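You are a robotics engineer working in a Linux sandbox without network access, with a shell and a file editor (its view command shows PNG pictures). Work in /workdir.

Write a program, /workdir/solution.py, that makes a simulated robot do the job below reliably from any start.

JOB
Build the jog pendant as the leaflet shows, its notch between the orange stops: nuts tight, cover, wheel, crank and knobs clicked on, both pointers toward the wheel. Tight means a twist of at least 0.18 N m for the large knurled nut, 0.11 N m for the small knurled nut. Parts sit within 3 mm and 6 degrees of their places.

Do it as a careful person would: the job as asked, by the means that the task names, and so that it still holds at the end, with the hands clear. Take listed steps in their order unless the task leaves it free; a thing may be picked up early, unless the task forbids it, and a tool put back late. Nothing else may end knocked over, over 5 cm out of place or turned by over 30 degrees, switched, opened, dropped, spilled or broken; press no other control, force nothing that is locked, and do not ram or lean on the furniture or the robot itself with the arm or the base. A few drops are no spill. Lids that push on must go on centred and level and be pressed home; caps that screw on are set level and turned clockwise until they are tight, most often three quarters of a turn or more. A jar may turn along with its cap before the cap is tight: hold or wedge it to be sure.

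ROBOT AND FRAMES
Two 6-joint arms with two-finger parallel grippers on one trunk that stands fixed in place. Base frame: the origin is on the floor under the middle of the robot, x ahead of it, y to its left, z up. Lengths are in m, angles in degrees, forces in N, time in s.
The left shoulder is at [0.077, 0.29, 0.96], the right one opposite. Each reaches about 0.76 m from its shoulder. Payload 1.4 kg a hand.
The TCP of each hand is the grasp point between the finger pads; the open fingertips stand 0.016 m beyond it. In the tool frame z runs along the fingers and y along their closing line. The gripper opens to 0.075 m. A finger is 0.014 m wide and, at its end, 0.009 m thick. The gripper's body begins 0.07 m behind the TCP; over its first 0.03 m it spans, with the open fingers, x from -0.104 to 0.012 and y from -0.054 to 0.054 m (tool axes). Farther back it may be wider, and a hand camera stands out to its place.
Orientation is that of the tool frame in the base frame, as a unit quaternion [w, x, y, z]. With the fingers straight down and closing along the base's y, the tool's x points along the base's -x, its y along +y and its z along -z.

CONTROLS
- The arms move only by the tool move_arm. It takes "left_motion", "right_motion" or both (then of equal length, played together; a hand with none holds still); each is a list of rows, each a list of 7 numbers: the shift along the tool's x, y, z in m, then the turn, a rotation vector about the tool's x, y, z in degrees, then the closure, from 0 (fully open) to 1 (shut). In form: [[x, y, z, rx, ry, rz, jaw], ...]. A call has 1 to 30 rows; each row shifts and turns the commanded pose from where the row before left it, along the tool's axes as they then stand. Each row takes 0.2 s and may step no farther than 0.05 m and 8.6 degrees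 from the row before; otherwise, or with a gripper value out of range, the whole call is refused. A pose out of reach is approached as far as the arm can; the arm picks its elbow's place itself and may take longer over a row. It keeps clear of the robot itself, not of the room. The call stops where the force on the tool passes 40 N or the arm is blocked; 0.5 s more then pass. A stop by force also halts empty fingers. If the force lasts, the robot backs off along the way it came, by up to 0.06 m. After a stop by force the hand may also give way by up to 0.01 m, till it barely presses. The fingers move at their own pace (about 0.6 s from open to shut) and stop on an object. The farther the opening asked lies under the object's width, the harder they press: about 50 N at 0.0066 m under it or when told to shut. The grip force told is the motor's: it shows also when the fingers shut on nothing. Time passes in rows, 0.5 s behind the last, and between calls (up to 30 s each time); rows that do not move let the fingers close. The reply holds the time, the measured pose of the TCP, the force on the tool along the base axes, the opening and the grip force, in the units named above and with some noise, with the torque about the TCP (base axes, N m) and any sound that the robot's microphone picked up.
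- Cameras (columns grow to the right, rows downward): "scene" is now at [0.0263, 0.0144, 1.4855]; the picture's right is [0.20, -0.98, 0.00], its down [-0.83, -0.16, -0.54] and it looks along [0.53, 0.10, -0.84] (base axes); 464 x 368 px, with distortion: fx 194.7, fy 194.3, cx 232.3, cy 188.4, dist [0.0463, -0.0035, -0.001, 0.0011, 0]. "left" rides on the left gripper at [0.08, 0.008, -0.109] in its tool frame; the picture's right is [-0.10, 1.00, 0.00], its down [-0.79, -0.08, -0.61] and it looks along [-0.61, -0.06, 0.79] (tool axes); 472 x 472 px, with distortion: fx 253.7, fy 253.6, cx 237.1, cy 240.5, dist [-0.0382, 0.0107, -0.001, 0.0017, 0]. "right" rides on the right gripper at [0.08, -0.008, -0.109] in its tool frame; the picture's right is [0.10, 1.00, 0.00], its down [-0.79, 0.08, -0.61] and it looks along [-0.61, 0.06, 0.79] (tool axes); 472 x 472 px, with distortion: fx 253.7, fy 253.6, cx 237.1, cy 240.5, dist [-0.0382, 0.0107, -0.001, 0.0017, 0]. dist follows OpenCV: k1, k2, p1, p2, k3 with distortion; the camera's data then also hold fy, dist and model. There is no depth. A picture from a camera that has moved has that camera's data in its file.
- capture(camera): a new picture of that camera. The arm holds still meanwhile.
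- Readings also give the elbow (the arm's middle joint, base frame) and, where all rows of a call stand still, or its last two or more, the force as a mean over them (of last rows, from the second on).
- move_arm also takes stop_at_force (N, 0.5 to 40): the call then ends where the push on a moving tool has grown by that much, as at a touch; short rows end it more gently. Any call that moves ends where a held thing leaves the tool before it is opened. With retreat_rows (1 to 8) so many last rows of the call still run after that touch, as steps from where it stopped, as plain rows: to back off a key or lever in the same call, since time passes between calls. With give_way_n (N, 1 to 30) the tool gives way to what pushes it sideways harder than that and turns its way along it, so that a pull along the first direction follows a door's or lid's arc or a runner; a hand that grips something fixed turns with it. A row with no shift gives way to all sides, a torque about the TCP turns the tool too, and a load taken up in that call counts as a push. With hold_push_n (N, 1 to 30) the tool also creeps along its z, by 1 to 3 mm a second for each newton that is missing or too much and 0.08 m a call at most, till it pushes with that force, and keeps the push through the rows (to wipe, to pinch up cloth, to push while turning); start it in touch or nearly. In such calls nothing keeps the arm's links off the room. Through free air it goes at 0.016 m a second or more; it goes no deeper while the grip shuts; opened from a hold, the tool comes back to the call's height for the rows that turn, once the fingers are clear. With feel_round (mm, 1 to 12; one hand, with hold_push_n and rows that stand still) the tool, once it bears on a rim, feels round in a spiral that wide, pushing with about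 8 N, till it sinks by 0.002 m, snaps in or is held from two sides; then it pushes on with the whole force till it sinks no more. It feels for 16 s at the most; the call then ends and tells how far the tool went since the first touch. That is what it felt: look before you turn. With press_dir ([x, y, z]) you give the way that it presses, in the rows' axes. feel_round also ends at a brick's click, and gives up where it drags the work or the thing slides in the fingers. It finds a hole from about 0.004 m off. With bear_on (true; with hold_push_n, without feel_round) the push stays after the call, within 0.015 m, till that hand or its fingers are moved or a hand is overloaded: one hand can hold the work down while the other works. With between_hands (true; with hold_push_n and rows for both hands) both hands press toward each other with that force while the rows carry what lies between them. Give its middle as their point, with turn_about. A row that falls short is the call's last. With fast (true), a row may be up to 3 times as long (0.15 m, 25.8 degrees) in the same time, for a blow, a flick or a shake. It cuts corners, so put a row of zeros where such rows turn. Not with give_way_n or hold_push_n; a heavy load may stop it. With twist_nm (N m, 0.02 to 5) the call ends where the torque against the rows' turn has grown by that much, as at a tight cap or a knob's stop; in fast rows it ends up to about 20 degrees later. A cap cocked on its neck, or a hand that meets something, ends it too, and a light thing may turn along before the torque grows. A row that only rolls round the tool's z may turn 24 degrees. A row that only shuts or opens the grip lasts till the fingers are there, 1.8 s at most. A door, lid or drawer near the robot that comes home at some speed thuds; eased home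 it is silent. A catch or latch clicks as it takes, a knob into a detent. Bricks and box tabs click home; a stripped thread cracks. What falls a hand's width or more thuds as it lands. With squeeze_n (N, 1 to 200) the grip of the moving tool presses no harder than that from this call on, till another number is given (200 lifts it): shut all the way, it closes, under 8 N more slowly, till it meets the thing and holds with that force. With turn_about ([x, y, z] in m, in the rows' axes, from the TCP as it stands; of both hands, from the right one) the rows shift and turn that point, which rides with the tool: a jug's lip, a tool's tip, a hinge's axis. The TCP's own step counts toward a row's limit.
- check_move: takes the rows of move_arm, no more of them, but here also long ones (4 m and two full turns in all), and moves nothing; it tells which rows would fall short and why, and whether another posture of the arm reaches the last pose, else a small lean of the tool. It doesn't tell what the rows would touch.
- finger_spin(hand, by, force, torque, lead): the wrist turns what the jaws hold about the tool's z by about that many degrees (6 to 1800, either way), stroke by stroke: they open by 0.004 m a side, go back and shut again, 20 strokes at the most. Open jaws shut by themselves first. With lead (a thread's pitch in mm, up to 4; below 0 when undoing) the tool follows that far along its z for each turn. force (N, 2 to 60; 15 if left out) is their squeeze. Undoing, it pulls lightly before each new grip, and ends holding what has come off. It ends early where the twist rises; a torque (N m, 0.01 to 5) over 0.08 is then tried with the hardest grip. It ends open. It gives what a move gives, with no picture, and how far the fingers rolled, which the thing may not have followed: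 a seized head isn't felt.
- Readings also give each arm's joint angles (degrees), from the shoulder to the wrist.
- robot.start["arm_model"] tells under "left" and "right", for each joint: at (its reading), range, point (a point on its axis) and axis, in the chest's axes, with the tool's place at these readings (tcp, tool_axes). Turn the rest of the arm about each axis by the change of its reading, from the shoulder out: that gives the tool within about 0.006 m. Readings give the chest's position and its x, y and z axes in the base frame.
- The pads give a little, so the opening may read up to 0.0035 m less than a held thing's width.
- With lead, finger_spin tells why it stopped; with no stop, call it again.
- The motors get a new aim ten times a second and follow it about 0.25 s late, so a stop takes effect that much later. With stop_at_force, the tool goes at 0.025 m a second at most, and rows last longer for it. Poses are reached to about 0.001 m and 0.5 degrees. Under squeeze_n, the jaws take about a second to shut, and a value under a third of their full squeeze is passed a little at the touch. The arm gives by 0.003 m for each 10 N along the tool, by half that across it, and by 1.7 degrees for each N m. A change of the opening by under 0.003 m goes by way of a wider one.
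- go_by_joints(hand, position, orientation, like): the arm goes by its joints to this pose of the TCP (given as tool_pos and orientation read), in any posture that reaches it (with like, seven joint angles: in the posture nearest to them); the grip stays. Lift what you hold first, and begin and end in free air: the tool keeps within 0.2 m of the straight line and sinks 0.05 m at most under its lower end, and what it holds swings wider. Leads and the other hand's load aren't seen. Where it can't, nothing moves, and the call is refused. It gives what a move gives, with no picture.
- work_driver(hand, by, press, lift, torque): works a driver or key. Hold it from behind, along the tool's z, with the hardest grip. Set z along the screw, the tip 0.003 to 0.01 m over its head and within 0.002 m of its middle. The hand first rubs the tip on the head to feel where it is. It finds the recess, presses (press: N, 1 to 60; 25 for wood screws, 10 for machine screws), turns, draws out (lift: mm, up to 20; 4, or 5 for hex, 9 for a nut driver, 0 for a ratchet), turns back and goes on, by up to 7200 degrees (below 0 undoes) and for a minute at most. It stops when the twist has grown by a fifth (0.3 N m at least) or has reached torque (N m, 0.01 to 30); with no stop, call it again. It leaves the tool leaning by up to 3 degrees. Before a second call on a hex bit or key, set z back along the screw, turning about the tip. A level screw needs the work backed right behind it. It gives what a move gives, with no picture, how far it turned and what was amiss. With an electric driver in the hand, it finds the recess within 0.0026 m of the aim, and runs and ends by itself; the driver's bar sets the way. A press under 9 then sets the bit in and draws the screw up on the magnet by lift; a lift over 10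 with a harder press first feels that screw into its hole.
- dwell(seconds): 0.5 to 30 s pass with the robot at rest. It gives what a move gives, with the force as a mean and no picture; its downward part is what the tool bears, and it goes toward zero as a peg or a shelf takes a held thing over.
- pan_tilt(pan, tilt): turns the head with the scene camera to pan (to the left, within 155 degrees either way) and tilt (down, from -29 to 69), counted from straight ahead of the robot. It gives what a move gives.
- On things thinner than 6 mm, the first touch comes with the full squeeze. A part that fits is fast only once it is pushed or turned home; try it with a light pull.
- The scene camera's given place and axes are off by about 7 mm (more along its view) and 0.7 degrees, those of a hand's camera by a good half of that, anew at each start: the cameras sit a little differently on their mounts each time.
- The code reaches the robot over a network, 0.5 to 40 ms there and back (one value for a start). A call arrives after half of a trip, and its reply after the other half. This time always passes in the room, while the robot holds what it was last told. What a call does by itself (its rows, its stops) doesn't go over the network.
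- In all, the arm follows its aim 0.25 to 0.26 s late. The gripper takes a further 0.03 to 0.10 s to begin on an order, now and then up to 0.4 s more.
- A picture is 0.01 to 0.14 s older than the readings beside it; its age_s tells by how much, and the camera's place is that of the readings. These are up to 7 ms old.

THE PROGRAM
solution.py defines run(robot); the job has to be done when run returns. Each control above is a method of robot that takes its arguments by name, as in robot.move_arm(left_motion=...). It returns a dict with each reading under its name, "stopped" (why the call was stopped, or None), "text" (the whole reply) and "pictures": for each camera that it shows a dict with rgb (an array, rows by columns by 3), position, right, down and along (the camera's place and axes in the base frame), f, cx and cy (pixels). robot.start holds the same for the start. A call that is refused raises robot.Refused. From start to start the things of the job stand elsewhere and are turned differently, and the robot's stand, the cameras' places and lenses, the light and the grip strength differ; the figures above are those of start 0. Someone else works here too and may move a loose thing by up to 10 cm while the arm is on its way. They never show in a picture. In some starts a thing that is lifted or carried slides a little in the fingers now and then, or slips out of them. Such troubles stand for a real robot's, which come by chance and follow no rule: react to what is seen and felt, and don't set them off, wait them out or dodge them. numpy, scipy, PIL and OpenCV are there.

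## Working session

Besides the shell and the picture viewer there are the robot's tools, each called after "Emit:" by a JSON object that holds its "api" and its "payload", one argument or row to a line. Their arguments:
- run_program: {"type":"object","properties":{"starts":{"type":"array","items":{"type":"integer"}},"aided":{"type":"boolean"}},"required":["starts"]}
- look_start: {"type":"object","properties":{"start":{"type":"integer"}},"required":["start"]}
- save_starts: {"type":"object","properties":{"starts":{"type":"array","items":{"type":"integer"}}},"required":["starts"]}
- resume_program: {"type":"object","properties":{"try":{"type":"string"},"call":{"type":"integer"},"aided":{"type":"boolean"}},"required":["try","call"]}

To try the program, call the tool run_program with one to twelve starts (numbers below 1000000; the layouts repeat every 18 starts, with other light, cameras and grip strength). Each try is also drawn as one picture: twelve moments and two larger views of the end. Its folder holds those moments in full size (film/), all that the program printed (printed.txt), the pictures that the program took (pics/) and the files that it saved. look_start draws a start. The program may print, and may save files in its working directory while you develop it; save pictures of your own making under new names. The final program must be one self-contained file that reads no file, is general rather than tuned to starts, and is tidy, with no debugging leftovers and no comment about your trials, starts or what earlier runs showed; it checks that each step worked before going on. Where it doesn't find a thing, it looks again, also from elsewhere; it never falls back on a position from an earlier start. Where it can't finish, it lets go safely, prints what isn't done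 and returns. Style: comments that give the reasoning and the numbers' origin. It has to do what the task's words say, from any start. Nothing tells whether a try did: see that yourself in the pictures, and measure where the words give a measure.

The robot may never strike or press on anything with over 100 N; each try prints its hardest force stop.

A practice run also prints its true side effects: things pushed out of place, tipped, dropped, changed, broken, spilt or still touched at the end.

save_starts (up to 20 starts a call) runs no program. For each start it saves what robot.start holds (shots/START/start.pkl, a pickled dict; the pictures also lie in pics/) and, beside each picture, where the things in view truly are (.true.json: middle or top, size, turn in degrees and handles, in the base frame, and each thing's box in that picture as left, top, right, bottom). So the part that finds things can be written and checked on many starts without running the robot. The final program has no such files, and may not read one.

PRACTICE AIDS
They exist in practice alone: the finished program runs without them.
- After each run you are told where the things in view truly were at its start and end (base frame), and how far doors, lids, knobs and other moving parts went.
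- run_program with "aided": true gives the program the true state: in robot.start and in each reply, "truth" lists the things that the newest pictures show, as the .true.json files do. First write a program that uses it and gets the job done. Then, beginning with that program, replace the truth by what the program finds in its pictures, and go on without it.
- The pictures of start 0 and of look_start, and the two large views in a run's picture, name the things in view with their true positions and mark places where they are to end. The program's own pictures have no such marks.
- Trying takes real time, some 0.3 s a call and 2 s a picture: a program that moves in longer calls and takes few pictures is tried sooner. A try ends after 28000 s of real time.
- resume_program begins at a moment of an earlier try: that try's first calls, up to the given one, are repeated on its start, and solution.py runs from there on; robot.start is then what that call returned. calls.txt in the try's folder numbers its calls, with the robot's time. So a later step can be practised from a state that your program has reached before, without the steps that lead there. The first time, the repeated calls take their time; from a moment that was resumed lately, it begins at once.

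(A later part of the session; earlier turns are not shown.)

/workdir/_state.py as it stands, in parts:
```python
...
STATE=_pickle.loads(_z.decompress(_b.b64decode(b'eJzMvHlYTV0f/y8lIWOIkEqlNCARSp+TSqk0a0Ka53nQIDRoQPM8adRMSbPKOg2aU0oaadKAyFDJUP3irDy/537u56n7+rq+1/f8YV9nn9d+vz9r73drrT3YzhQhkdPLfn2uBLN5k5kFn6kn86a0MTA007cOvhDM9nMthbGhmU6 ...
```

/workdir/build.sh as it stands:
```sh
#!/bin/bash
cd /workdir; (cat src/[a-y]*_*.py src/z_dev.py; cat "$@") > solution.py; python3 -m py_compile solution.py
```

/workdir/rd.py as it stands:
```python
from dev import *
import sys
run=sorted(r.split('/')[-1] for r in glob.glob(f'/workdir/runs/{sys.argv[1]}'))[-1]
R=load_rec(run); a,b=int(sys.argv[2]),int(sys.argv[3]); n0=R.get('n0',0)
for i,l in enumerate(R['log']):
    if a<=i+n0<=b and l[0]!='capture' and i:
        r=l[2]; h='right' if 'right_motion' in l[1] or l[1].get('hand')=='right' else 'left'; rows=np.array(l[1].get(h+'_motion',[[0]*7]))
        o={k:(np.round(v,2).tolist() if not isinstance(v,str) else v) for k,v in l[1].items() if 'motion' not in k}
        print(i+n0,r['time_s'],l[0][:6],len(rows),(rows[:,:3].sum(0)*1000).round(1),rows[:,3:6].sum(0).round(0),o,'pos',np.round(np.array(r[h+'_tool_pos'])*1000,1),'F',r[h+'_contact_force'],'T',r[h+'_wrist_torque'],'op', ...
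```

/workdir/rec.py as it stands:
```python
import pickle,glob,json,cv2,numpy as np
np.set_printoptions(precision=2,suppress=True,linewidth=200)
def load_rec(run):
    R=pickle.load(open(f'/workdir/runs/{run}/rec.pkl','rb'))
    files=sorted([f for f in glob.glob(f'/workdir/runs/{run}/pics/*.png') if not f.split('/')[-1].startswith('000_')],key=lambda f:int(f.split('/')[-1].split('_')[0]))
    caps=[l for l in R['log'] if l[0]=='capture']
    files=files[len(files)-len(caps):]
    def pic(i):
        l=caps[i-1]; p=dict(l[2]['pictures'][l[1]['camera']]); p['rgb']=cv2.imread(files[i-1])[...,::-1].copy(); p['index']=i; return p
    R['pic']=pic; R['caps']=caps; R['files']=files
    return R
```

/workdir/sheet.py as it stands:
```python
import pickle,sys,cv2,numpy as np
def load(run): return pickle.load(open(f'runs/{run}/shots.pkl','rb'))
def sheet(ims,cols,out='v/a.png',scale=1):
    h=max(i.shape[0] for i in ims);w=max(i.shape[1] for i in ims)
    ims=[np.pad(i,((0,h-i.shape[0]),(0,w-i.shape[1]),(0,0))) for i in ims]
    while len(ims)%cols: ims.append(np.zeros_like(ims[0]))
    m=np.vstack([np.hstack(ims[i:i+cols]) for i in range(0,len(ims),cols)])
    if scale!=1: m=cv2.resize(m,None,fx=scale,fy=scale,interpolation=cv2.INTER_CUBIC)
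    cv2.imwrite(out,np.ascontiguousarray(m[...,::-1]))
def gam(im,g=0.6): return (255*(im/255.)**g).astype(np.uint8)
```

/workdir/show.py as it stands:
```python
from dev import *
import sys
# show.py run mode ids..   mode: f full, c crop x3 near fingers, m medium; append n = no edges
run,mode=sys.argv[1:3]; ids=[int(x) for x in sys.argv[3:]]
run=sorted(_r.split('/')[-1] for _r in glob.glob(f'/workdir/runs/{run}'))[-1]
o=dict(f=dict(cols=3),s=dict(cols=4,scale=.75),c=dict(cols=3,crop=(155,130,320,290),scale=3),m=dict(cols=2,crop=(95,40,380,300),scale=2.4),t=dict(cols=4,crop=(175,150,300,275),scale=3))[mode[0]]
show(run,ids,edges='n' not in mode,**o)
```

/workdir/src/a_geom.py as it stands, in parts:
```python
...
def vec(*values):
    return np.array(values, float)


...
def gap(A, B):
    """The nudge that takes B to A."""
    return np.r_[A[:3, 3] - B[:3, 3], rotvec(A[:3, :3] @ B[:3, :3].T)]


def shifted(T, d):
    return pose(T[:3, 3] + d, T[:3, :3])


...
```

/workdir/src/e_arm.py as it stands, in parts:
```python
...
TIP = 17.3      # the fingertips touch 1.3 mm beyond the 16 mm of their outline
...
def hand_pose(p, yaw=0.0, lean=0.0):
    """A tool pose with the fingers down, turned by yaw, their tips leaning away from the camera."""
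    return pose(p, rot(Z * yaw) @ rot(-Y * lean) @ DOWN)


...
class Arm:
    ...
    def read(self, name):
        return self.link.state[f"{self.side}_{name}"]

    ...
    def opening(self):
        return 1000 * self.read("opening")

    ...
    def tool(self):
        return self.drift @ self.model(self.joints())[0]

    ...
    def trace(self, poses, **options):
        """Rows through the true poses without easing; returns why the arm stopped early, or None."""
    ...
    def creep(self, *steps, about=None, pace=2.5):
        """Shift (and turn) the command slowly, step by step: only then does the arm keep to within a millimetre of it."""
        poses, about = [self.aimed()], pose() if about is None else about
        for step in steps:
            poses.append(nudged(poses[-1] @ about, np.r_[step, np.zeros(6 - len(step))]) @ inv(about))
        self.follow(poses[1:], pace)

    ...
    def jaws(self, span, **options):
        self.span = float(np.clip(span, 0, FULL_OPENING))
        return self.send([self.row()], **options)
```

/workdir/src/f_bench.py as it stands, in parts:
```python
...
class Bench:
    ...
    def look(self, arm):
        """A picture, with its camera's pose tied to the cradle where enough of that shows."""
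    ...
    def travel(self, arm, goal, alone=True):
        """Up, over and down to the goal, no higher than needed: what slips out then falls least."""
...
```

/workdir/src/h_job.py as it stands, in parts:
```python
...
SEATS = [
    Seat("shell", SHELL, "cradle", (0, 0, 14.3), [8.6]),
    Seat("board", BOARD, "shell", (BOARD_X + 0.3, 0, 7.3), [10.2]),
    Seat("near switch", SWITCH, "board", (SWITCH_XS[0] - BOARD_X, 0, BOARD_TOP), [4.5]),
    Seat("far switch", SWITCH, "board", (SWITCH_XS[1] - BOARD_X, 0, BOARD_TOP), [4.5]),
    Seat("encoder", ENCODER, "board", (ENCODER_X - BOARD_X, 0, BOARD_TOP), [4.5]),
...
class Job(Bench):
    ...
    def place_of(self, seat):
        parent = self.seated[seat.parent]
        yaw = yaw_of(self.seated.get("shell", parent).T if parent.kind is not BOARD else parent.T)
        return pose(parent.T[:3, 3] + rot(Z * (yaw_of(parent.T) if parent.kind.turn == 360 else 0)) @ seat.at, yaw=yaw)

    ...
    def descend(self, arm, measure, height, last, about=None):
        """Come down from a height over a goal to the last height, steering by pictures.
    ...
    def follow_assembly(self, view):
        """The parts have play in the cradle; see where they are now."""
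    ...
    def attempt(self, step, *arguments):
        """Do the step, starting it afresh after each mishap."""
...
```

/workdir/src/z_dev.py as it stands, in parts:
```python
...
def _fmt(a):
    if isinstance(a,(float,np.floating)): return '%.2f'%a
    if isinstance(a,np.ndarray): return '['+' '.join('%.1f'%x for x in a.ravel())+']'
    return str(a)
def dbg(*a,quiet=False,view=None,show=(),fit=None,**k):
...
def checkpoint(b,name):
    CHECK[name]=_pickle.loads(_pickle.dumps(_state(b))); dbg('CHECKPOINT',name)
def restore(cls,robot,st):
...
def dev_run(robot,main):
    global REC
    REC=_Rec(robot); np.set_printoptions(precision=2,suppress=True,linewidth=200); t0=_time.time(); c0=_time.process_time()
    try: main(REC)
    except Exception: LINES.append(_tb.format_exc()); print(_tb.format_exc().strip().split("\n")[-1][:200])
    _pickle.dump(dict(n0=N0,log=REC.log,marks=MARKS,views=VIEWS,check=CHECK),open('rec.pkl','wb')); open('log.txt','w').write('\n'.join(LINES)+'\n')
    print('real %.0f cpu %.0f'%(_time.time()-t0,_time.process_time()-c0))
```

```bash
cd /workdir; ./lg 023_start5 536 616 "offset\|hold \|hover" | cut -c1-150; python3 rd.py 023_start5 598 614 | cut -c1-170
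```

```text
536 771s inspect small nut 0.62 [0.1 0.1 -3.0 0.2 -0.1 0.0] tilt 0.24 [4.7 -322.7 2.1] #222
536 771s errand near nut right 1.95 yaw 15.03 lean 10.00 open 36.30
541 782s descend 16.03 [3.8 -0.6 1.7 -0.2 0.3 0.3]
543 783s descend 8.03 [-2.3 -1.9 7.2 0.1 -0.1 0.1]
545 786s descend 8.03 [0.6 0.7 1.2 -0.2 -0.3 0.1]
553 792s down [-0.3 1.7 -5.4 0.1 -0.6 0.1] tips 7.48 -0.40
554 793s grip 0.10 22.30
555 794s TROUBLE the fingers did not get the small nut properly
562 806s inspect small nut 0.58 [0.5 1.6 -0.8 0.1 -0.1 -0.0] tilt 0.15 [4.7 -324.1 3.1] #231
562 806s errand near nut right 3.16 yaw 15.05 lean 20.00 open 36.30
566 814s descend 17.95 [-0.5 0.6 2.0 -0.1 0 -0.3]
568 816s descend 9.95 [-0.7 0.2 -1.3 0.2 -0.1 0.3]
571 818s down [-0.3 0.2 0.2 0.1 0 0.4] tips 1.25 0.80
572 819s grip 22.00 22.30
581 833s descend 22.50 [-1.9 -2.3 -2.0 -0.2 0 -0.0]
583 834s descend 17.50 [1.5 0.8 4.3 0.2 -0.5 -0.0]
585 835s descend 13.50 [0.2 0 -0.2 0.1 -0.2 -0.0]
588 839s standing near nut [-1.0 0.1 2.9 -0.3 -0.1 0.1] 1.40
596 853s seated small nut 0.66 [1.4 0.2 -4.3 -0.6 -4.4 -0.0] [-43.3 0.2 48.4] [True, True] #243
600 862s descend 27 [0.9 -1.0 -2.4 0.2 -0.6 0.2]
602 864s descend 22 [0 1.2 0.2 0.2 0.1 0.0]
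604 866s descend 17 [1.1 0.5 0.1 0.4 -0.1 0.2]
606 868s descend 17 [-0.3 0.5 0.7 0.4 0.2 0.4]
610 876s >> move_arm heard: pop stopped in row 8 (left hand): the force on the tool passed its limit at 40 N (the readings are from after the stop); t
610 876s stroke 0 15 [2.2 -0.7 2.7] twist -0.04 34.36 [-1.8 0.9 2.5] 22.10 stopped in row 8 (left hand): the force on the tool passed i
615 881s TROUBLE the fingers did not get the near nut
598 859.2 move_a 16 [ 216.9 -384.4 -116.6] [ 1. 19. 16.] {} pos [ 230.2 -315.   951.4] F [1.9, 0.6, 1.4] T [-0.01, -0.01, -0.01] op 0.0292 
599 862.0 move_a 11 [ -42.5 -232.7  116.6] [  0.  -1. -48.] {} pos [350.8 129.5 832. ] F [1.2, 0.0, -0.2] T [-0.01, 0.02, -0.03] op 0.0329 
601 864.3 move_a 3 [ 0.3 -1.6  7.4] [ 0. -1. -0.] {} pos [352.4 128.4 824.3] F [-2.1, 0.3, 3.0] T [0.0, 0.06, 0.05] op 0.0329 
603 865.7 move_a 2 [-0.4  0.3  4.9] [-0. -0. -0.] {} pos [352.1 129.  819.1] F [-1.6, -0.3, 0.1] T [-0.02, 0.01, 0.0] op 0.0329 
605 868.2 move_a 4 [-0.4 -0.2 -0.1] [-0. -0. -0.] {} pos [352.9 128.2 818.9] F [0.6, -0.6, 0.9] T [-0.03, 0.03, -0.02] op 0.0329 
607 871.3 move_a 7 [ 0.4 -0.5 17.1] [-0.  0. -0.] {} pos [351.  130.2 801.1] F [-1.3, 0.1, 0.5] T [0.01, 0.05, 0.0] op 0.0329 
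609 873.9 move_a 1 [0. 0. 0.] [0. 0. 0.] {'squeeze_n': 15} pos [353.2 129.3 799.3] F [-0.3, 0.2, -1.4] T [-0.01, -0.01, -0.03] op 0.0226 
610 876.0 move_a 14 [-11.4   0.7   0.5] [ -0.  -0. 110.] {'twist_nm': 0.13} pos [358.5 131.2 805.1] F [-1.8, 0.9, 2.5] T [-0.06, -0.01, -0.04] op 0.0221 stopped in row 8 
611 876.7 move_a 1 [ 2.6 -0.6  1.9] [-1. -0.  0.] {} pos [358.7 131.2 804.9] F [-1.1, 1.8, 2.5] T [-0.09, -0.05, 0.04] op 0.0221 
612 878.4 move_a 1 [0. 0. 0.] [0. 0. 0.] {'squeeze_n': 200} pos [356.  132.3 801. ] F [0.0, -0.3, 1.9] T [-0.03, 0.09, -0.04] op 0.032 Traceback (most recent call last):
  File "/workdir/rd.py", line 8, in <module>
    o={k:(np.round(v,2).tolist() if not isinstance(v,str) else v) for k,v in l[1].items() if 'motion' not in k}
          ~~~~~~~~^^^^^
    return _wrapfunc(a, 'round', decimals=decimals, out=out)
    return _wrapit(obj, method, *args, **kwds)
    result = getattr(arr, method)(*args, **kwds)
numpy._core._exceptions._UFuncOutputCastingError: Cannot cast ufunc 'multiply' output from dtype('float64') to dtype('bool') with casting rule 'same_kind'
```

```bash
cd /workdir; tail -3 runs/023_start16/calls.txt; for s in 1 3; do echo == $s; ./ev 023_start$s | grep -v "errand\|seated \(back\|circ\|rot\|enc\|cable\)" | head -24; done
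```

```text
65 89.2 s capture
66 93.3 s move_arm
67 93.3 s capture
== 1
81 found cover 0.72 ring 0.70 board 0.66 e nut 0.66 l nut 0.65 knob 0.64 shell 0.63 wheel 0.63 knob 0.62 g peg 0.62 l nu
133 relay circuit board left 3.86 5.99 [-40.0 310.0 0] 30.00
355 relay cable gland left 2.20 None [80.0 175.0 0] 0.00
613 heard: snap
625 seated front cover 0.62 [-0.3 0.3 0 -0.2 0.3 -0.2] [0 -0.6 32.3]  #268
629 relay scale ring right 9.78 14.18 [-85.0 -110.0 0] 120.00
730 seated scale ring 0.65 [-0.8 0.7 1.7 0 -0.4 0] [45.6 -0.3 46.3]  #312
800 seated small nut 0.63 [0.2 -0.1 -3.8 2.2 -1.6 0] [-43.5 -0.1 48.9]  #342
814 heard: pop stopped in row 14 (left hand): the held thing left the tool
826 stopped in row 14 (left hand): the force on the tool passed its limit at 40 N 
831 TROUBLE the fingers did not get the near nut
846 stopped in row 8 (left hand): the torque grew by the amount asked
863 TROUBLE the fingers did not get the near nut
864 left hand out of reach, approached as far as the arm can: row 1 (row 1: the arm can't take that pose from this postu
886 TROUBLE the fingers did not get the near nut
909 TROUBLE the fingers did not get the near nut
934 heard: snap
937 heard: pop
942 TROUBLE the fingers did not get the near nut
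962 TROUBLE the fingers did not get the near nut
== 3
65 found ring 0.70 cover 0.69 board 0.68 shell 0.67 e nut 0.63 wheel 0.61 block 0.61 l nut 0.59 coder 0.56 knob 0.55 g p
417 TROUBLE the far switch does not go into its place
532 relay cable gland left 2.75 None [35.0 85.0 0] 0.00
694 heard: snap
707 seated front cover 0.67 [0 0.2 0.7 -0.2 0 0.0] [-0.2 0.2 33.0]  #302
714 relay scale ring left 5.07 7.24 [-10.0 -170.0 0] 30.00
803 seated scale ring 0.69 [0.5 0.5 1.4 -0.9 -0.2 0] [47.3 0.2 46.1]  #334
888 seated small nut 0.48 [0.3 0.4 0.3 10.3 -9.0 0] [-44.2 0.4 53.1]  #368
888 TROUBLE the near nut does not sit in its place
987 seated small nut 0.64 [-0.1 0.3 -3.8 -0.7 -1.3 0] [-43.4 -1.0 49.1]  #411
1002 heard: pop stopped in row 5 (left hand): the torque grew by the amount asked
1019 TROUBLE the fingers did not get the near nut
1040 stopped in row 4 (left hand): the torque grew by the amount asked
1063 TROUBLE the fingers did not get the near nut
1089 TROUBLE the fingers did not get the near nut
1106 stopped in row 5 (left hand): the torque grew by the amount asked
1124 stopped in row 5 (left hand): the torque grew by the amount asked
1142 stopped in row 4 (left hand): the torque grew by the amount asked
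1165 TROUBLE the fingers did not get the near nut
1187 stopped in row 8 (left hand): the held thing left the tool
1188 stopped in row 1 (left hand): the held thing left the tool
1201 seated small nut 0.51 [-0.4 0.4 2.4 0 -1.9 0] [-45.1 1.1 47.6] [False, True] #461
1210 found l nut 0.52 | missing board rest
1210 relay small nut right 0.94 7.13 [-10.0 -185.0 0] 30.00
```

```bash
cd /workdir; sed -i 's/if not isinstance(v,str) else v/if not isinstance(v,(str,bool)) else v/' rd.py; cat t_nut.py | cut -c1-200; python3 - <<'E'
from dev import *
R=load_rec('023_start5'); print(np.array(R['log'][610][1]['left_motion'])[:,:6]*[1000,1000,1000,1,1,1]); print(R['log'][609][2]['left_joint angles'],R['log'][610][2]['left_joint angles'])
print(list(R['check'].values())[-1]['arms'][0]['errors'])
E
python3 show.py 023_start5 c 242 243 247 248 249 250
```

```text
def tr(b,tag):
    for t in b.link.state.get('truth',[]):
        if 'nut' in t['name'] and t['centre'][2]>.77: dbg('  truth',tag,t['name'],np.array(t['centre'])*1000,t['yaw'],t['tilt'],{k:v for k,v in t.items() if k not in('name','centre','size','yaw','tilt
def put_nut(b,seat):
    thing=b.fetch(seat.kind)
    for k in range(3):
        planner,place=Planner(b,thing),b.place_of(seat)
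        goals=[(0,place@pose(yaw=yaw)) for yaw in range(0,360,15)]
        errand=planner.best(goals,31,15)
        dbg('errand',errand and (errand.arm.side,errand.cost,180-tilt_of(errand.grasp)))
        if errand is None or errand.cost>8:
            d=planner.aside(b.arms[0]); b.pick(thing,d); b.put_down(d); thing=b.fetch(seat.kind); continue
        break
    b.pick(thing,errand); arm=errand.arm
    turn=yaw_of(inv(place)@errand.goal)
    b.travel(arm,shifted(errand.goal,Z*31)@inv(arm.hold))
    miss=b.descend(arm,lambda:b.offset(arm,seat,turn),31,22,arm.hold)
    miss=b.descend(arm,lambda:b.offset(arm,seat,turn),22,12,arm.hold)
    checkpoint(b,'over')
    for k in range(4):
        arm.creep(-Z*4,pace=1); miss=b.offset(arm,seat,turn); dbg('low',miss,arm.push()); tr(b,k)
    b.release(arm); arm.creep(Z*15); v=b.look(arm); tr(b,'released'); q=b.refit([v],thing,spread(1,1,3,3,3,1)); dbg('nut',q,gap(thing.T,place),view=v)
    checkpoint(b,'on')
    return thing
def spin(b,seat,thing):
    arm=b.arms[0]; place=b.place_of(seat)
    goal=lambda yaw,dz=0: hand_pose(b.place_of(seat)[:3,3]+Z*(TIP+4.5+dz),yaw)
    arm.jaws(32); b.travel(arm,shifted(goal(0),Z*25))
    def measure(yaw=0):
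        v=b.look(arm); b.follow_assembly(v); return gap(goal(yaw),arm.tool())
    b.descend(arm,measure,25,15); arm.creep(-Z*15); dbg('at',measure()); checkpoint(b,'grip')
    arm.trace([goal(y) for y in (8,16,24,32,40)])
    for k in range(22):
        dbg('at',measure(40),arm.read('contact_force'))
        arm.jaws(0,squeeze_n=15); o=arm.opening()
        arm.trace([goal(40,-3),goal(40,-6)])
        st=arm.trace([goal(y,-6) for y in range(32,-41,-8)])
        F,T=vec(*arm.read('contact_force')),vec(*arm.read('wrist_torque'))
        dbg('stroke',k,b.link.state['time_s'],st,o,arm.opening(),'F',F,'Tz',T[2],'t7',T[2]-cross(arm.chain(arm.joints())[0][:3,0]*-.0446,F)[2],measure(-40)); tr(b,k)
        arm.trace([goal(-40,-3),goal(-40,0)])
        arm.jaws(30,squeeze_n=200)
        arm.trace([goal(y) for y in range(-32,41,8)])
def main(robot):
    b=restore(Job,robot,STATE)
    b.room=None
    spin(b,SEATS[8],put_nut(b,SEATS[8]))
def run(robot): dev_run(robot,main)
[[-0.39  0.75  2.83 -0.16  0.02 -0.11]
 [-0.8  -0.   -0.16  0.01 -0.01  8.46]
 [-0.8  -0.   -0.18  0.01 -0.01  8.46]
 [-0.82 -0.03 -0.18  0.01 -0.01  8.46]
 [-0.81 -0.01 -0.2   0.01 -0.02  8.46]
 [-0.83 -0.02 -0.2   0.01 -0.02  8.46]
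 [-0.85 -0.02 -0.21  0.01 -0.02  8.46]
 [-0.86 -0.01 -0.2   0.   -0.03  8.46]
 [-0.86 -0.01 -0.2  -0.   -0.03  8.46]
 [-0.87  0.   -0.19 -0.01 -0.03  8.46]
 [-0.87  0.01 -0.18 -0.01 -0.03  8.46]
 [-0.87  0.02 -0.17 -0.01 -0.03  8.46]
 [-0.87  0.03 -0.15 -0.02 -0.02  8.46]
 [-0.87  0.04 -0.13 -0.02 -0.02  8.46]]
[24.0, 29.1, 0.0, 110.9, 40.1, 91.6, 71.5] [25.4, 33.0, 0.0, 103.1, 44.1, 91.3, 38.8]
[ 7.36  0.24  0.63 -1.41 -1.7   6.98 27.68 33.33 12.53]
```

View /workdir/v/a.png

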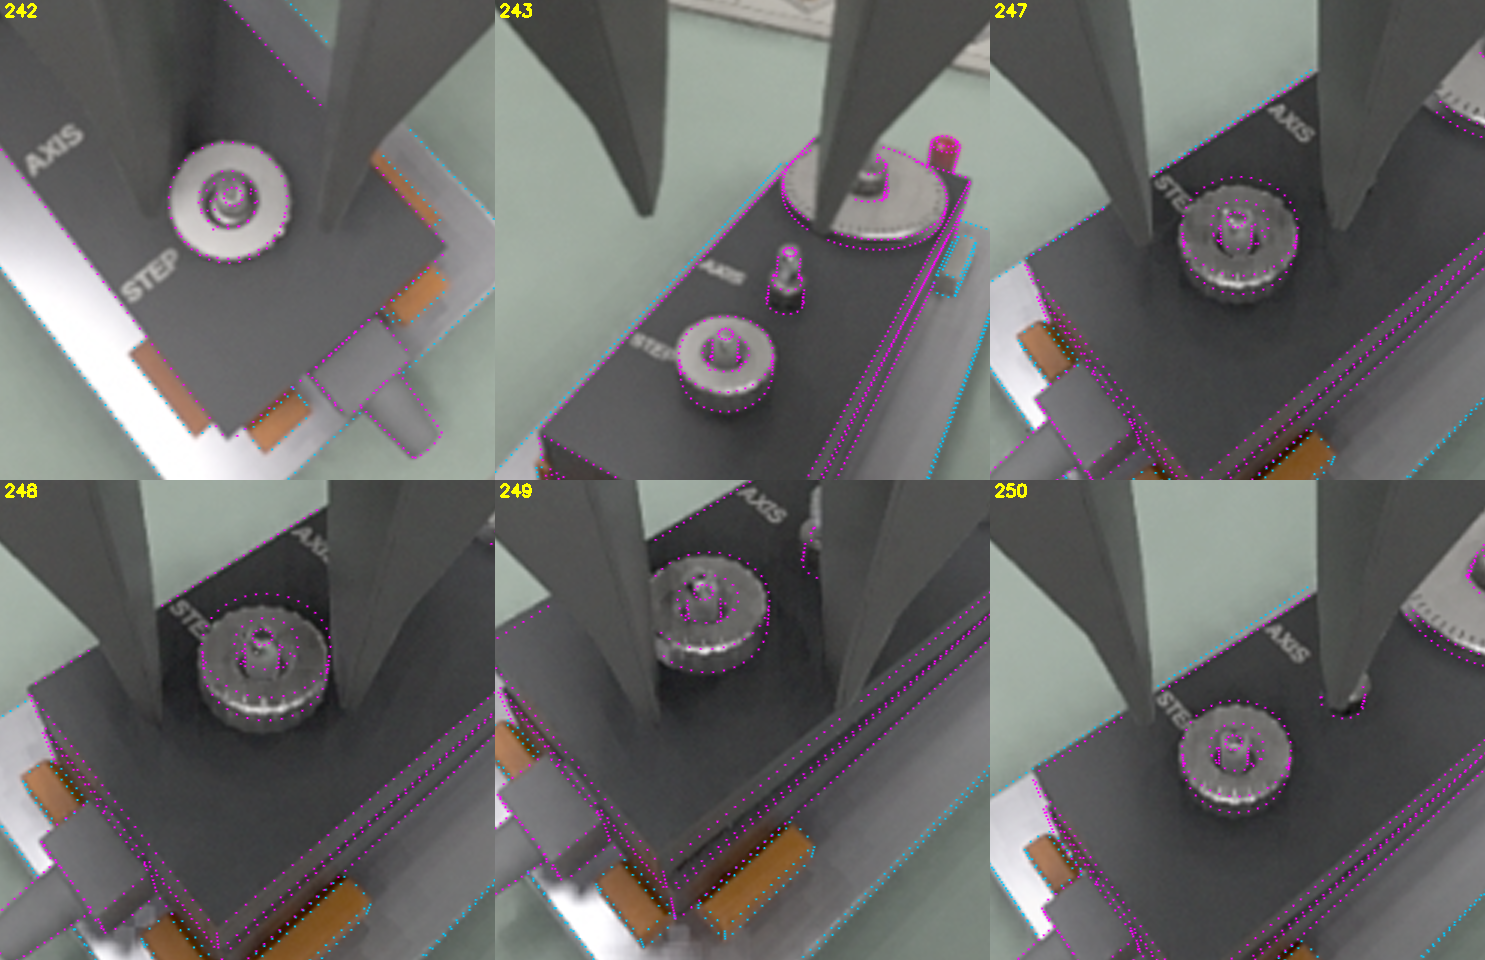

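```bash
cd /workdir; ./lg 021_start13 0 9999 "offset\|hold \|hover\|descend" | grep "truth\|stroke\|low\|nut\| at" | cut -c1-140 | awk 'NR<=22 || NR%9==0'; ./ev 021_start13 | head -5;  ./ev 020_start13 | head -5
```

```text
466 605s inspect small nut 0.52 [2.8 1.3 -0.6 0.1 -0.2 -5.7] tilt 0.22 [41.7 -277.6 2.7] #2
504 651s low [-0.2 -1.0 -13.1 0.8 0 -0.2] 1.90
504 651s truth 0 small knurled nut [357.0 31.0 800.0] -24.00 4 {}
506 652s low [-0.3 -1.0 -12.8 0.5 0 -0.1] 2.90
506 652s truth 1 small knurled nut [357.0 31.0 800.0] -24.00 4 {}
508 654s low [-0.3 -1.4 -11.4 0.7 0.3 -0.3] 4.60
508 654s truth 2 small knurled nut [357.0 32.0 799.0] -24.00 4 {}
510 656s low [-0.3 -1.5 -11.2 0.7 0.4 -0.4] 5.00
510 656s truth 3 small knurled nut [357.0 32.0 799.0] -24.00 3 {}
514 661s truth released small knurled nut [357.0 31.0 799.0] -24.00 3 {}
514 661s nut 0.47 [-1.2 0.4 13.1 1.8 0.7 29.6] #22
526 681s at [0.7 0.2 -3.3 0.6 0.2 -0.2]
528 683s at [-2.0 -2.5 -3.4 -0.8 0.4 0.2] [0.1, 1.5, 3.1]
532 688s stroke 0 688.00 None 22.40 22.20 F [0.8 -0.7 4.0] Tz 0.06 t7 0.06 [-2.6 2.6 -1.2 1.6 0.5 -0.9]
532 688s truth 0 small knurled nut [357.0 29.0 799.0] -104.00 3 {}
536 693s at [2.0 -3.0 -4.0 -0.2 -0.1 0.3] [2.0, -1.1, 1.9]
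540 698s stroke 1 698.40 None 22.00 22.00 F [-0.4 1.3 4.1] Tz 0.06 t7 0.02 [-0.1 2.3 3.9 0.5 0.6 -1.2]
540 698s truth 1 small knurled nut [356.0 29.0 798.0] 178.00 3 {}
544 704s at [4.7 -0.8 -6.3 0.4 -0.5 0.4] [2.6, -2.1, -0.4]
548 710s stroke 2 709.90 None 22.70 21.80 F [-3.2 3.0 4.0] Tz 0.06 t7 0.04 [2.1 -2.3 -0.1 1.3 0 -0.6]
548 710s truth 2 small knurled nut [356.0 30.0 798.0] 104.00 3 {}
552 714s at [1.0 0.2 -4.3 -0.4 -1.2 -0.2] [3.1, -3.2, 1.1]
564 731s truth 4 small knurled nut [358.0 29.0 798.0] -39.00 4 {}
588 764s truth 7 small knurled nut [356.0 28.0 797.0] 104.00 4 {}
612 794s truth 10 small knurled nut [356.0 29.0 797.0] -111.00 4 {}
636 828s truth 13 small knurled nut [357.0 28.0 796.0] 30.00 4 {}
660 860s truth 16 small knurled nut [358.0 30.0 796.0] -24.00 3 {}
466 errand ('right', np.float64(1.7112687870431005), np.float64(0.0))
659 stopped in row 7 (left hand): the held thing left the tool
465 errand ('right', np.float64(1.536761081683796), np.float64(0.0))
557 >> finger_spin fingers rolled: 142.0 strokes: 4
560 >> finger_spin fingers rolled: 3.0 strokes: 3
563 >> finger_spin fingers rolled: 3.0 strokes: 3
566 >> finger_spin fingers rolled: 3.0 strokes: 3
```

```bash
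cd /workdir; cat resume.py; grep CHECKP runs/023_start5/log.txt runs/023_start1/log.txt runs/023_start3/log.txt | grep "ring\|nut"; python3 rd.py 023_start1 808 818 | cut -c1-200;  python3 rd.py 023_start3 998 1006 | cut -c1-200; ./lg 023_start3 1000 1400 | grep "stroke\|>>\|seated\|standing" | cut -c1-140 | awk 'NR%3==1' | head -30
```

```text
# resume.py RUN "checkpoint" main.py  -> builds solution.py with STATE embedded, prints call number
import sys,glob,pickle,base64,zlib,subprocess
run=sorted(glob.glob(f'/workdir/runs/{sys.argv[1]}'))[-1]
R=pickle.load(open(run+'/rec.pkl','rb'))
if len(sys.argv)<3: print({k:v['n'] for k,v in R['check'].items()}); sys.exit()
st=R['check'][sys.argv[2]]
open('/workdir/_state.py','w').write('import base64 as _b,zlib as _z\nSTATE=_pickle.loads(_z.decompress(_b.b64decode(%r)))\n'%base64.b64encode(zlib.compress(pickle.dumps(st))))
subprocess.run(['/workdir/build.sh','_state.py',sys.argv[3]]); print(run.split('/')[-1],'call',st['n'])
runs/023_start5/log.txt: 529  757s CHECKPOINT ring
runs/023_start1/log.txt: 730  945s CHECKPOINT ring
runs/023_start3/log.txt: 803 1065s CHECKPOINT ring
runs/023_start3/log.txt:1201 1629s CHECKPOINT near nut
runs/023_start3/log.txt:1410 1962s CHECKPOINT far nut
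809 1046.8 move_a 4 [-0.5  0.2 -0.4] [-0. -0.  0.] {} pos [404.9  23.3 820.9] F [-1.5, 0.7, 1.1] T [0.01, 0.03, -0.02] op 0.0321 
811 1049.3 move_a 7 [ 0.5  0.3 17. ] [ 0.  0. -0.] {} pos [405.6  22.7 806.4] F [-3.9, 1.9, 1.8] T [-0.01, 0.01, 0.08] op 0.0321 
813 1052.0 move_a 1 [0. 0. 0.] [0. 0. 0.] {'squeeze_n': 15} pos [403.7  23.1 803.4] F [0.1, -0.6, -1.5] T [0.01, -0.04, 0.02] op 0.0224 
814 1055.8 move_a 14 [-2.3 -1.   2.3] [  0.  -0. 110.] {'twist_nm': 0.13} pos [402.6  26.2 804.5] F [-1.1, 0.7, 0.2] T [0.0, 0.04, -0.04] op 0.0224 stopped in row 14 (left hand): the held thing left t
815 1056.5 move_a 1 [-2.8  1.9 -0.8] [-1. -1. -0.] {} pos [402.5  26.1 803.7] F [-5.8, 4.7, 0.0] T [0.0, 0.07, 0.0] op 0.0224 
816 1057.4 move_a 1 [0. 0. 0.] [0. 0. 0.] {'squeeze_n': 200} pos [403.7  23.9 805. ] F [-1.6, 1.6, -0.5] T [0.03, -0.01, 0.02] op 0.0323 
817 1059.4 move_a 7 [1.  0.6 0.3] [  -0.    0. -108.] {'fast': True} pos [404.   16.1 806.2] F [-0.8, -1.8, -0.5] T [0.04, -0.08, -0.31] op 0.0337 
999 1323.4 move_a 7 [ 0.5  0.1 17.1] [ 0.  0. -0.] {} pos [410.1 179.3 805.3] F [-0.2, -0.3, 3.0] T [0.07, -0.07, 0.0] op 0.0326 
1001 1325.3 move_a 1 [0. 0. 0.] [0. 0. 0.] {'squeeze_n': 15} pos [409.2 177.1 802.5] F [0.5, -0.4, 1.0] T [0.04, 0.07, -0.01] op 0.0219 
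1002 1327.3 move_a 14 [5.7 0.6 4.5] [ -0.  -1. 110.] {'twist_nm': 0.13} pos [408.3 179.1 803.7] F [1.4, -0.2, 0.1] T [-0.03, -0.07, 0.17] op 0.0218 stopped in row 5 (left hand): the torque grew by the
1003 1328.0 move_a 1 [ 1.3 -0.7  0.8] [-0.  0.  0.] {} pos [408.1 178.8 803.9] F [-1.1, 1.1, 0.3] T [-0.06, -0.05, 0.12] op 0.0219 
1004 1329.0 move_a 1 [0. 0. 0.] [0. 0. 0.] {'squeeze_n': 200} pos [407.2 181.4 804.3] F [0.9, 0.6, 1.4] T [-0.11, -0.07, 0.2] op 0.0326 
1005 1329.9 move_a 2 [-0.8  0.2  0. ] [ -0.  -0. -21.] {'fast': True} pos [404.2 178.2 802.6] F [-3.6, -0.1, 0.4] T [-0.03, 0.01, -0.02] op 0.0327 
1008 1335s stroke 1 22.00 [3.5 0.5 2.7] twist 0.14 14.00 [-0.4 1.7 2.8] 22.90 None
1052 1398s stroke 2 15 [1.1 1.6 1.1] twist 0.08 110.00 [3.1 -1.0 0.6] 21.40 None
1112 1490s stroke 1 22.00 [1.5 -2.6 0.9] twist 0.12 14.00 [-7.2 2.0 2.1] 22.40 None
1136 1527s stroke 5 15 [3.1 -2.4 3.2] twist 0.04 110.00 [-0.7 0.4 1.6] 22.00 None
1160 1564s stroke 9 15 [2.3 9.5 -0.5] twist 0.10 110.00 [4.4 -1.2 3.4] 22.20 None
1187 1608s stroke 1 22.00 [1.1 9.6 -1.9] twist -0.05 14.08 [-0.8 -0.4 2.2] 4.20 stopped in row 8 (left hand): the held thing left the tool; 
1201 1629s seated small nut 0.51 [-0.4 0.4 2.4 0 -1.9 -0.0] [-45.1 1.1 47.6] [False, True] #461
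1283 1769s stroke 0 15 [-0.1 0.7 -1.2] twist 0.06 110.00 [2.7 -1.7 0.8] 22.70 None
1301 1802s stroke 3 15 [-1.3 0.4 -0.2] twist 0.05 110.00 [1.8 -0.3 2.4] 22.30 None
1319 1835s stroke 6 15 [-1.6 1.0 0.7] twist 0.07 110.00 [-2.6 1.0 0.1] 22.60 None
1337 1865s stroke 9 15 [-1.8 1.7 -0.9] twist 0.12 110.00 [-1.1 -0.3 3.6] 23.00 None
1373 1913s stroke 15 22.00 [0.7 0.8 1.9] twist 0.10 14.00 [3.7 -1.0 1.0] 22.60 None
```

```bash
cd /workdir; cat > t_nut.py <<'E'
def tr(b,tag):
    o=[]
    for t in b.link.state.get('truth',[]):
        if ('nut' in t['name'] or 'cover' in t['name']) and t['centre'][2]>.77: o+=[t['name'][-5:],(np.array(t['centre'])*1000).round(),t['yaw'],t['tilt']]
    return ' '.join(_fmt(x) for x in o).replace('.00','').replace('.0 ',' ').replace('.0]',']')
def spin(b,seat):
    arm=b.arms[0]; base=b.seated['cover'].T[2,3]+12.8
    goal=lambda yaw,dz=0: hand_pose(np.r_[b.place_of(seat)[:2,3],base+TIP+2.5+dz],yaw)
    arm.jaws(32,squeeze_n=200); b.travel(arm,shifted(goal(30),Z*25))
    def measure(yaw=30):
        v=b.look(arm); b.follow_assembly(v); return gap(goal(yaw),arm.tool())
    b.descend(arm,measure,25,15); arm.creep(-Z*15); dbg('at',measure(),tr(b,0)); checkpoint(b,'grip')
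    for k in range(5):
        m=measure(); dbg('at',m,arm.read('contact_force'))
        arm.jaws(0,squeeze_n=8); o=arm.opening(); dbg('shut',o,measure(),vec(*arm.read('contact_force')),tr(b,0))
        for y in (range(24,-31,-6) if k<2 else (0,-30)):
            st=arm.trace([goal(y)])
            F,T=vec(*arm.read('contact_force')),vec(*arm.read('wrist_torque'))
            dbg('step',k,y,st and st[:50],arm.opening(),'F',F,'Tz',T[2],measure(y)[:3],tr(b,0),b.link.sounds[1:])
        arm.jaws(32,squeeze_n=200)
        arm.trace([goal(y) for y in range(-22,31,8)]+[goal(30)])
def main(robot):
    b=restore(Job,robot,STATE)
    b.look(b.arms[0]); dbg('T',tr(b,0))
    b.attempt(b.mount,SEATS[8]); dbg('T',tr(b,0))
    spin(b,SEATS[8])
def run(robot): dev_run(robot,main)
E
python3 resume.py 023_start5 ring t_nut.py
```

```text
023_start5 call 529
```

Emit:
{"api": "resume_program", "payload": {
  "try": "023_start5",
  "call": 529,
  "aided": true
}}

```text
start 5: the program ran to its end; ended at 923 s after 149 calls; force stops 0; side effects: jog switch0 is still touched; jog cover is still touched; picture: runs/024_start5/film.png
truly, at the start (base frame, m): back shell middle [0.39, 0.247, 0.749], turned -100.0 degrees; circuit board middle [0.395, 0.4, 0.762], turned -133.0 degrees; round encoder middle [0.526, 0.483, 0.763], turned -7.0 degrees; rotary switch middle [0.524, 0.233, 0.76], turned 132.0 degrees; cable gland middle [0.547, 0.351, 0.747], turned -97.0 degrees; scale ring middle [0.563, -0.16, 0.743], turned -112.0 degrees; front cover middle [0.402, 0.019, 0.746], turned -88.0 degrees; large knurled nut middle [0.407, -0.092, 0.744], turned 103.0 degrees; hand wheel middle [0.48, -0.075, 0.747], turned 59.0 degrees; crank handle middle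 [0.528, 0.12, 0.753], turned 140.0 degrees; small knurled nut middle [0.405, -0.193, 0.744], turned -79.0 degrees; small knurled nut middle [0.481, -0.217, 0.744], turned 121.0 degrees; selector knob middle [0.513, 0.038, 0.748], turned -102.0 degrees; selector knob middle [0.576, 0.048, 0.748], turned -90.0 degrees; handwheel pendant middle [0.41, -0.618, 1.022], turned -94.0 degrees; assembly cradle middle [0.4, 0.13, 0.752], turned -90.0 degrees
truly, at the end (base frame, m): back shell middle [0.4, 0.13, 0.763], turned -90.0 degrees; circuit board middle [0.406, 0.131, 0.77], turned -89.0 degrees; round encoder middle [0.446, 0.132, 0.786], turned 116.0 degrees; rotary switch middle [0.391, 0.131, 0.783], turned 91.0 degrees; cable gland middle [0.311, 0.13, 0.765], turned -90.0 degrees; scale ring middle [0.446, 0.132, 0.79], turned -89.0 degrees; front cover middle [0.4, 0.131, 0.78], turned -88.0 degrees; large knurled nut middle [0.407, -0.092, 0.744], turned 103.0 degrees; hand wheel middle [0.48, -0.075, 0.747], turned 59.0 degrees; crank handle middle [0.528, 0.12, 0.753], turned 140.0 degrees; small knurled nut middle [0.356, 0.13, 0.793], turned 25.0 degrees; small knurled nut middle [0.481, -0.217, 0.744], turned 121.0 degrees; selector knob middle [0.513, 0.038, 0.748], turned -102.0 degrees; selector knob middle [0.576, 0.048, 0.748], turned -90.0 degrees; assembly cradle middle [0.4, 0.13, 0.752], turned -90.0 degrees; ring peg middle [0.335, -0.075, 0.748], turned -90.0 degrees
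real 272 cpu 27
```

```bash
cd /workdir; ./lg 024_start5 0 9999 "offset\|hold \|hover\|descend" | cut -d' ' -f1,3- | cut -c1-170 | head -60
```

```text
530 T cover [400 130 780] -91 0
537 inspect small nut 0.62 [1.6 0.7 -3.1 0.3 -0.1 -0.0] tilt 0.24 [6.3 -322.2 2.1] #3
537 errand near nut right 1.95 yaw 15.04 lean 10.00 open 36.30
561 down [1.8 1.0 2.0 0.1 -0.8 -0.1] tips 3.06 -1.00
562 grip 22.00 22.30
580 standing near nut [0.7 0.4 1.6 3.1 3.1 -0.4] 0.70
587 seated small nut 0.55 [0.7 -0.1 -3.4 0.8 -2.6 -0.0] [-43.6 -0.2 49.3] [True, True] #24
587 T cover [400 130 780] -90 0 d nut [356 130 793] -130 0
601 at [-0.1 0.6 -3.1 0.2 0 -0.1] cover [400 130 780] -90 0 d nut [356 130 793] -130 0
602 at [-0.2 0.5 -3.1 0.3 0 -0.1] [-0.6, -0.7, 2.4]
604 shut 23.20 [-1.9 -1.0 -4.1 2.4 -0.4 0.5] [-0.9 -1.4 1.8] cover [401 130 780] -88 0 d nut [357 128 794] -129 0
606 step 0 24 None 23.20 F [-4.6 2.7 1.6] Tz 0.06 [-1.4 -0.7 -2.8] cover [401 130 780] -91 1 d nut [357 131 793] -133 1 []
608 step 0 18 None 23.00 F [-5.4 2.3 1.7] Tz 0.07 [-1.0 -1.1 -3.0] cover [400 130 780] -92 0 d nut [356 131 793] -140 0 []
610 step 0 12 None 23.00 F [2.6 -2.3 1.7] Tz 0.04 [-1.2 -1.8 -2.2] cover [400 130 780] -93 1 d nut [356 132 793] -145 1 []
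612 step 0 6 None 23.00 F [1.3 0.7 3.2] Tz 0.05 [-1.3 -2.3 -1.9] cover [400 130 780] -93 1 d nut [356 132 793] -151 1 []
614 step 0 0 None 23.00 F [-2.6 2.1 0.4] Tz 0.04 [-1.1 -1.7 -2.2] cover [400 130 780] -93 1 d nut [356 132 793] -157 1 []
616 step 0 -6 None 23.00 F [-2.2 1.6 1.3] Tz 0.06 [-1.0 -1.7 -2.0] cover [400 130 780] -93 1 d nut [356 132 793] -162 1 []
618 step 0 -12 None 23.00 F [-5.0 3.4 0.9] Tz 0.05 [-1.0 -1.8 -1.8] cover [400 130 780] -93 1 d nut [356 132 793] -169 1 []
620 step 0 -18 None 23.00 F [-1.3 2.2 2.9] Tz 0.05 [-0.8 -1.5 -3.4] cover [400 130 780] -93 1 d nut [356 132 793] -174 1 []
622 step 0 -24 None 23.00 F [-1.3 0.6 1.3] Tz 0.08 [-1.0 -1.9 -3.4] cover [400 130 780] -93 0 d nut [356 133 793] 180 1 []
624 step 0 -30 None 23.60 F [-2.9 2.3 3.1] Tz 0.38 [-1.5 -3.1 -2.6] cover [400 130 780] -95 1 d nut [356 133 793] 178 1 []
627 at [-1.2 0.6 1.0 0.3 1.7 0.8] [3.7, -3.2, -0.4]
629 shut 23.30 [-0.3 1.0 0.6 0.8 2.1 0.9] [1.3 -1.2 0.0] cover [400 131 780] -86 2 d nut [356 128 793] -178 2
631 step 1 24 None 22.90 F [1.9 -1.2 0.8] Tz -0.05 [-0.4 0.2 -0.8] cover [399 131 780] -88 2 d nut [356 130 794] 176 2 []
633 step 1 18 None 22.90 F [3.3 -1.5 0.0] Tz 0.05 [0.3 -1.8 -0.3] cover [399 131 780] -92 2 d nut [355 133 794] 171 2 []
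635 step 1 12 None 22.90 F [-2.7 0.3 -0.8] Tz -0.04 [0.1 -3.1 -1.0] cover [399 131 780] -94 2 d nut [356 134 794] 165 2 []
637 step 1 6 None 22.90 F [-3.4 2.4 0.9] Tz 0.04 [-0.3 -2.8 0.0] cover [399 131 780] -93 2 d nut [356 134 794] 159 2 []
639 step 1 0 None 22.90 F [-0.2 0.2 -0.2] Tz 0.04 [-0.1 -2.0 -0.5] cover [399 131 780] -93 2 d nut [355 133 794] 153 2 []
641 step 1 -6 None 22.90 F [-5.2 1.8 0.9] Tz 0.04 [-0.1 -2.4 -0.2] cover [399 131 780] -93 1 d nut [355 133 794] 147 1 []
643 step 1 -12 None 22.90 F [2.9 -1.3 -0.3] Tz 0.05 [-0.2 -2.1 -0.0] cover [399 131 780] -93 1 d nut [355 133 794] 141 1 []
645 step 1 -18 None 22.90 F [-1.4 1.1 0.2] Tz 0.09 [0.1 -1.8 -1.5] cover [399 131 780] -93 1 d nut [355 133 794] 135 1 []
647 step 1 -24 None 22.90 F [3.0 -0.6 1.6] Tz 0.08 [0 -2.3 0.3] cover [399 130 780] -94 0 d nut [355 133 793] 130 1 []
649 step 1 -30 None 23.60 F [0 2.7 1.1] Tz 0.39 [0.3 -3.1 -0.0] cover [399 130 780] -95 1 d nut [355 133 793] 121 1 []
652 at [2.3 2.3 1.1 0.9 1.7 1.2] [-0.8, 1.1, 1.3]
654 shut 21.70 [3.9 1.1 -0.3 2.6 1.1 1.4] [3.9 -3.0 0.1] cover [400 131 780] -89 2 d nut [355 130 793] 135 2
656 step 2 0 None 21.70 F [-2.7 1.3 1.8] Tz 0.05 [4.0 -2.2 0.6] cover [400 131 780] -93 0 d nut [356 133 793] 107 0 []
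658 step 2 -30 None 21.70 F [-1.6 0.8 0.8] Tz 0.07 [3.3 -5.1 0.6] cover [400 131 780] -93 1 d nut [356 133 793] 77 1 []
661 at [-3.4 -0.4 0.8 0.5 2.0 0.6] [6.6, -1.8, -0.6]
663 shut 23.50 [-2.2 1.0 0.5 1.2 2.5 0.8] [7.6 -2.9 -1.2] cover [399 131 781] -86 2 d nut [355 128 793] 81 2
665 step 3 0 None 23.00 F [-0.5 0 0.3] Tz 0.03 [-3.0 -2.8 1.2] cover [399 130 780] -93 1 d nut [355 133 793] 56 1 []
667 step 3 -30 None 23.50 F [-1.4 1.2 0.3] Tz 0.30 [-2.6 -2.2 1.1] cover [399 130 780] -95 1 d nut [355 133 793] 31 1 []
670 at [12.8 0.6 2.0 1.0 0.2 1.2] [2.5, -1.9, 2.3]
672 shut 0.00 [16.0 4.7 1.7 1.6 0 1.0] [-1.6 -1.1 0.7] cover [401 131 780] -93 0 d nut [357 133 793] 25 0
674 step 4 0 None 0.00 F [-6.9 2.7 2.1] Tz 0.06 [16.8 -1.9 -1.2] cover [401 131 780] -93 1 d nut [358 133 794] 26 1 []
676 step 4 -30 None 0.00 F [-4.9 3.4 3.1] Tz 0.00 [14.8 -9.8 -0.3] cover [401 130 780] -91 0 d nut [357 131 793] 27 0 []
```

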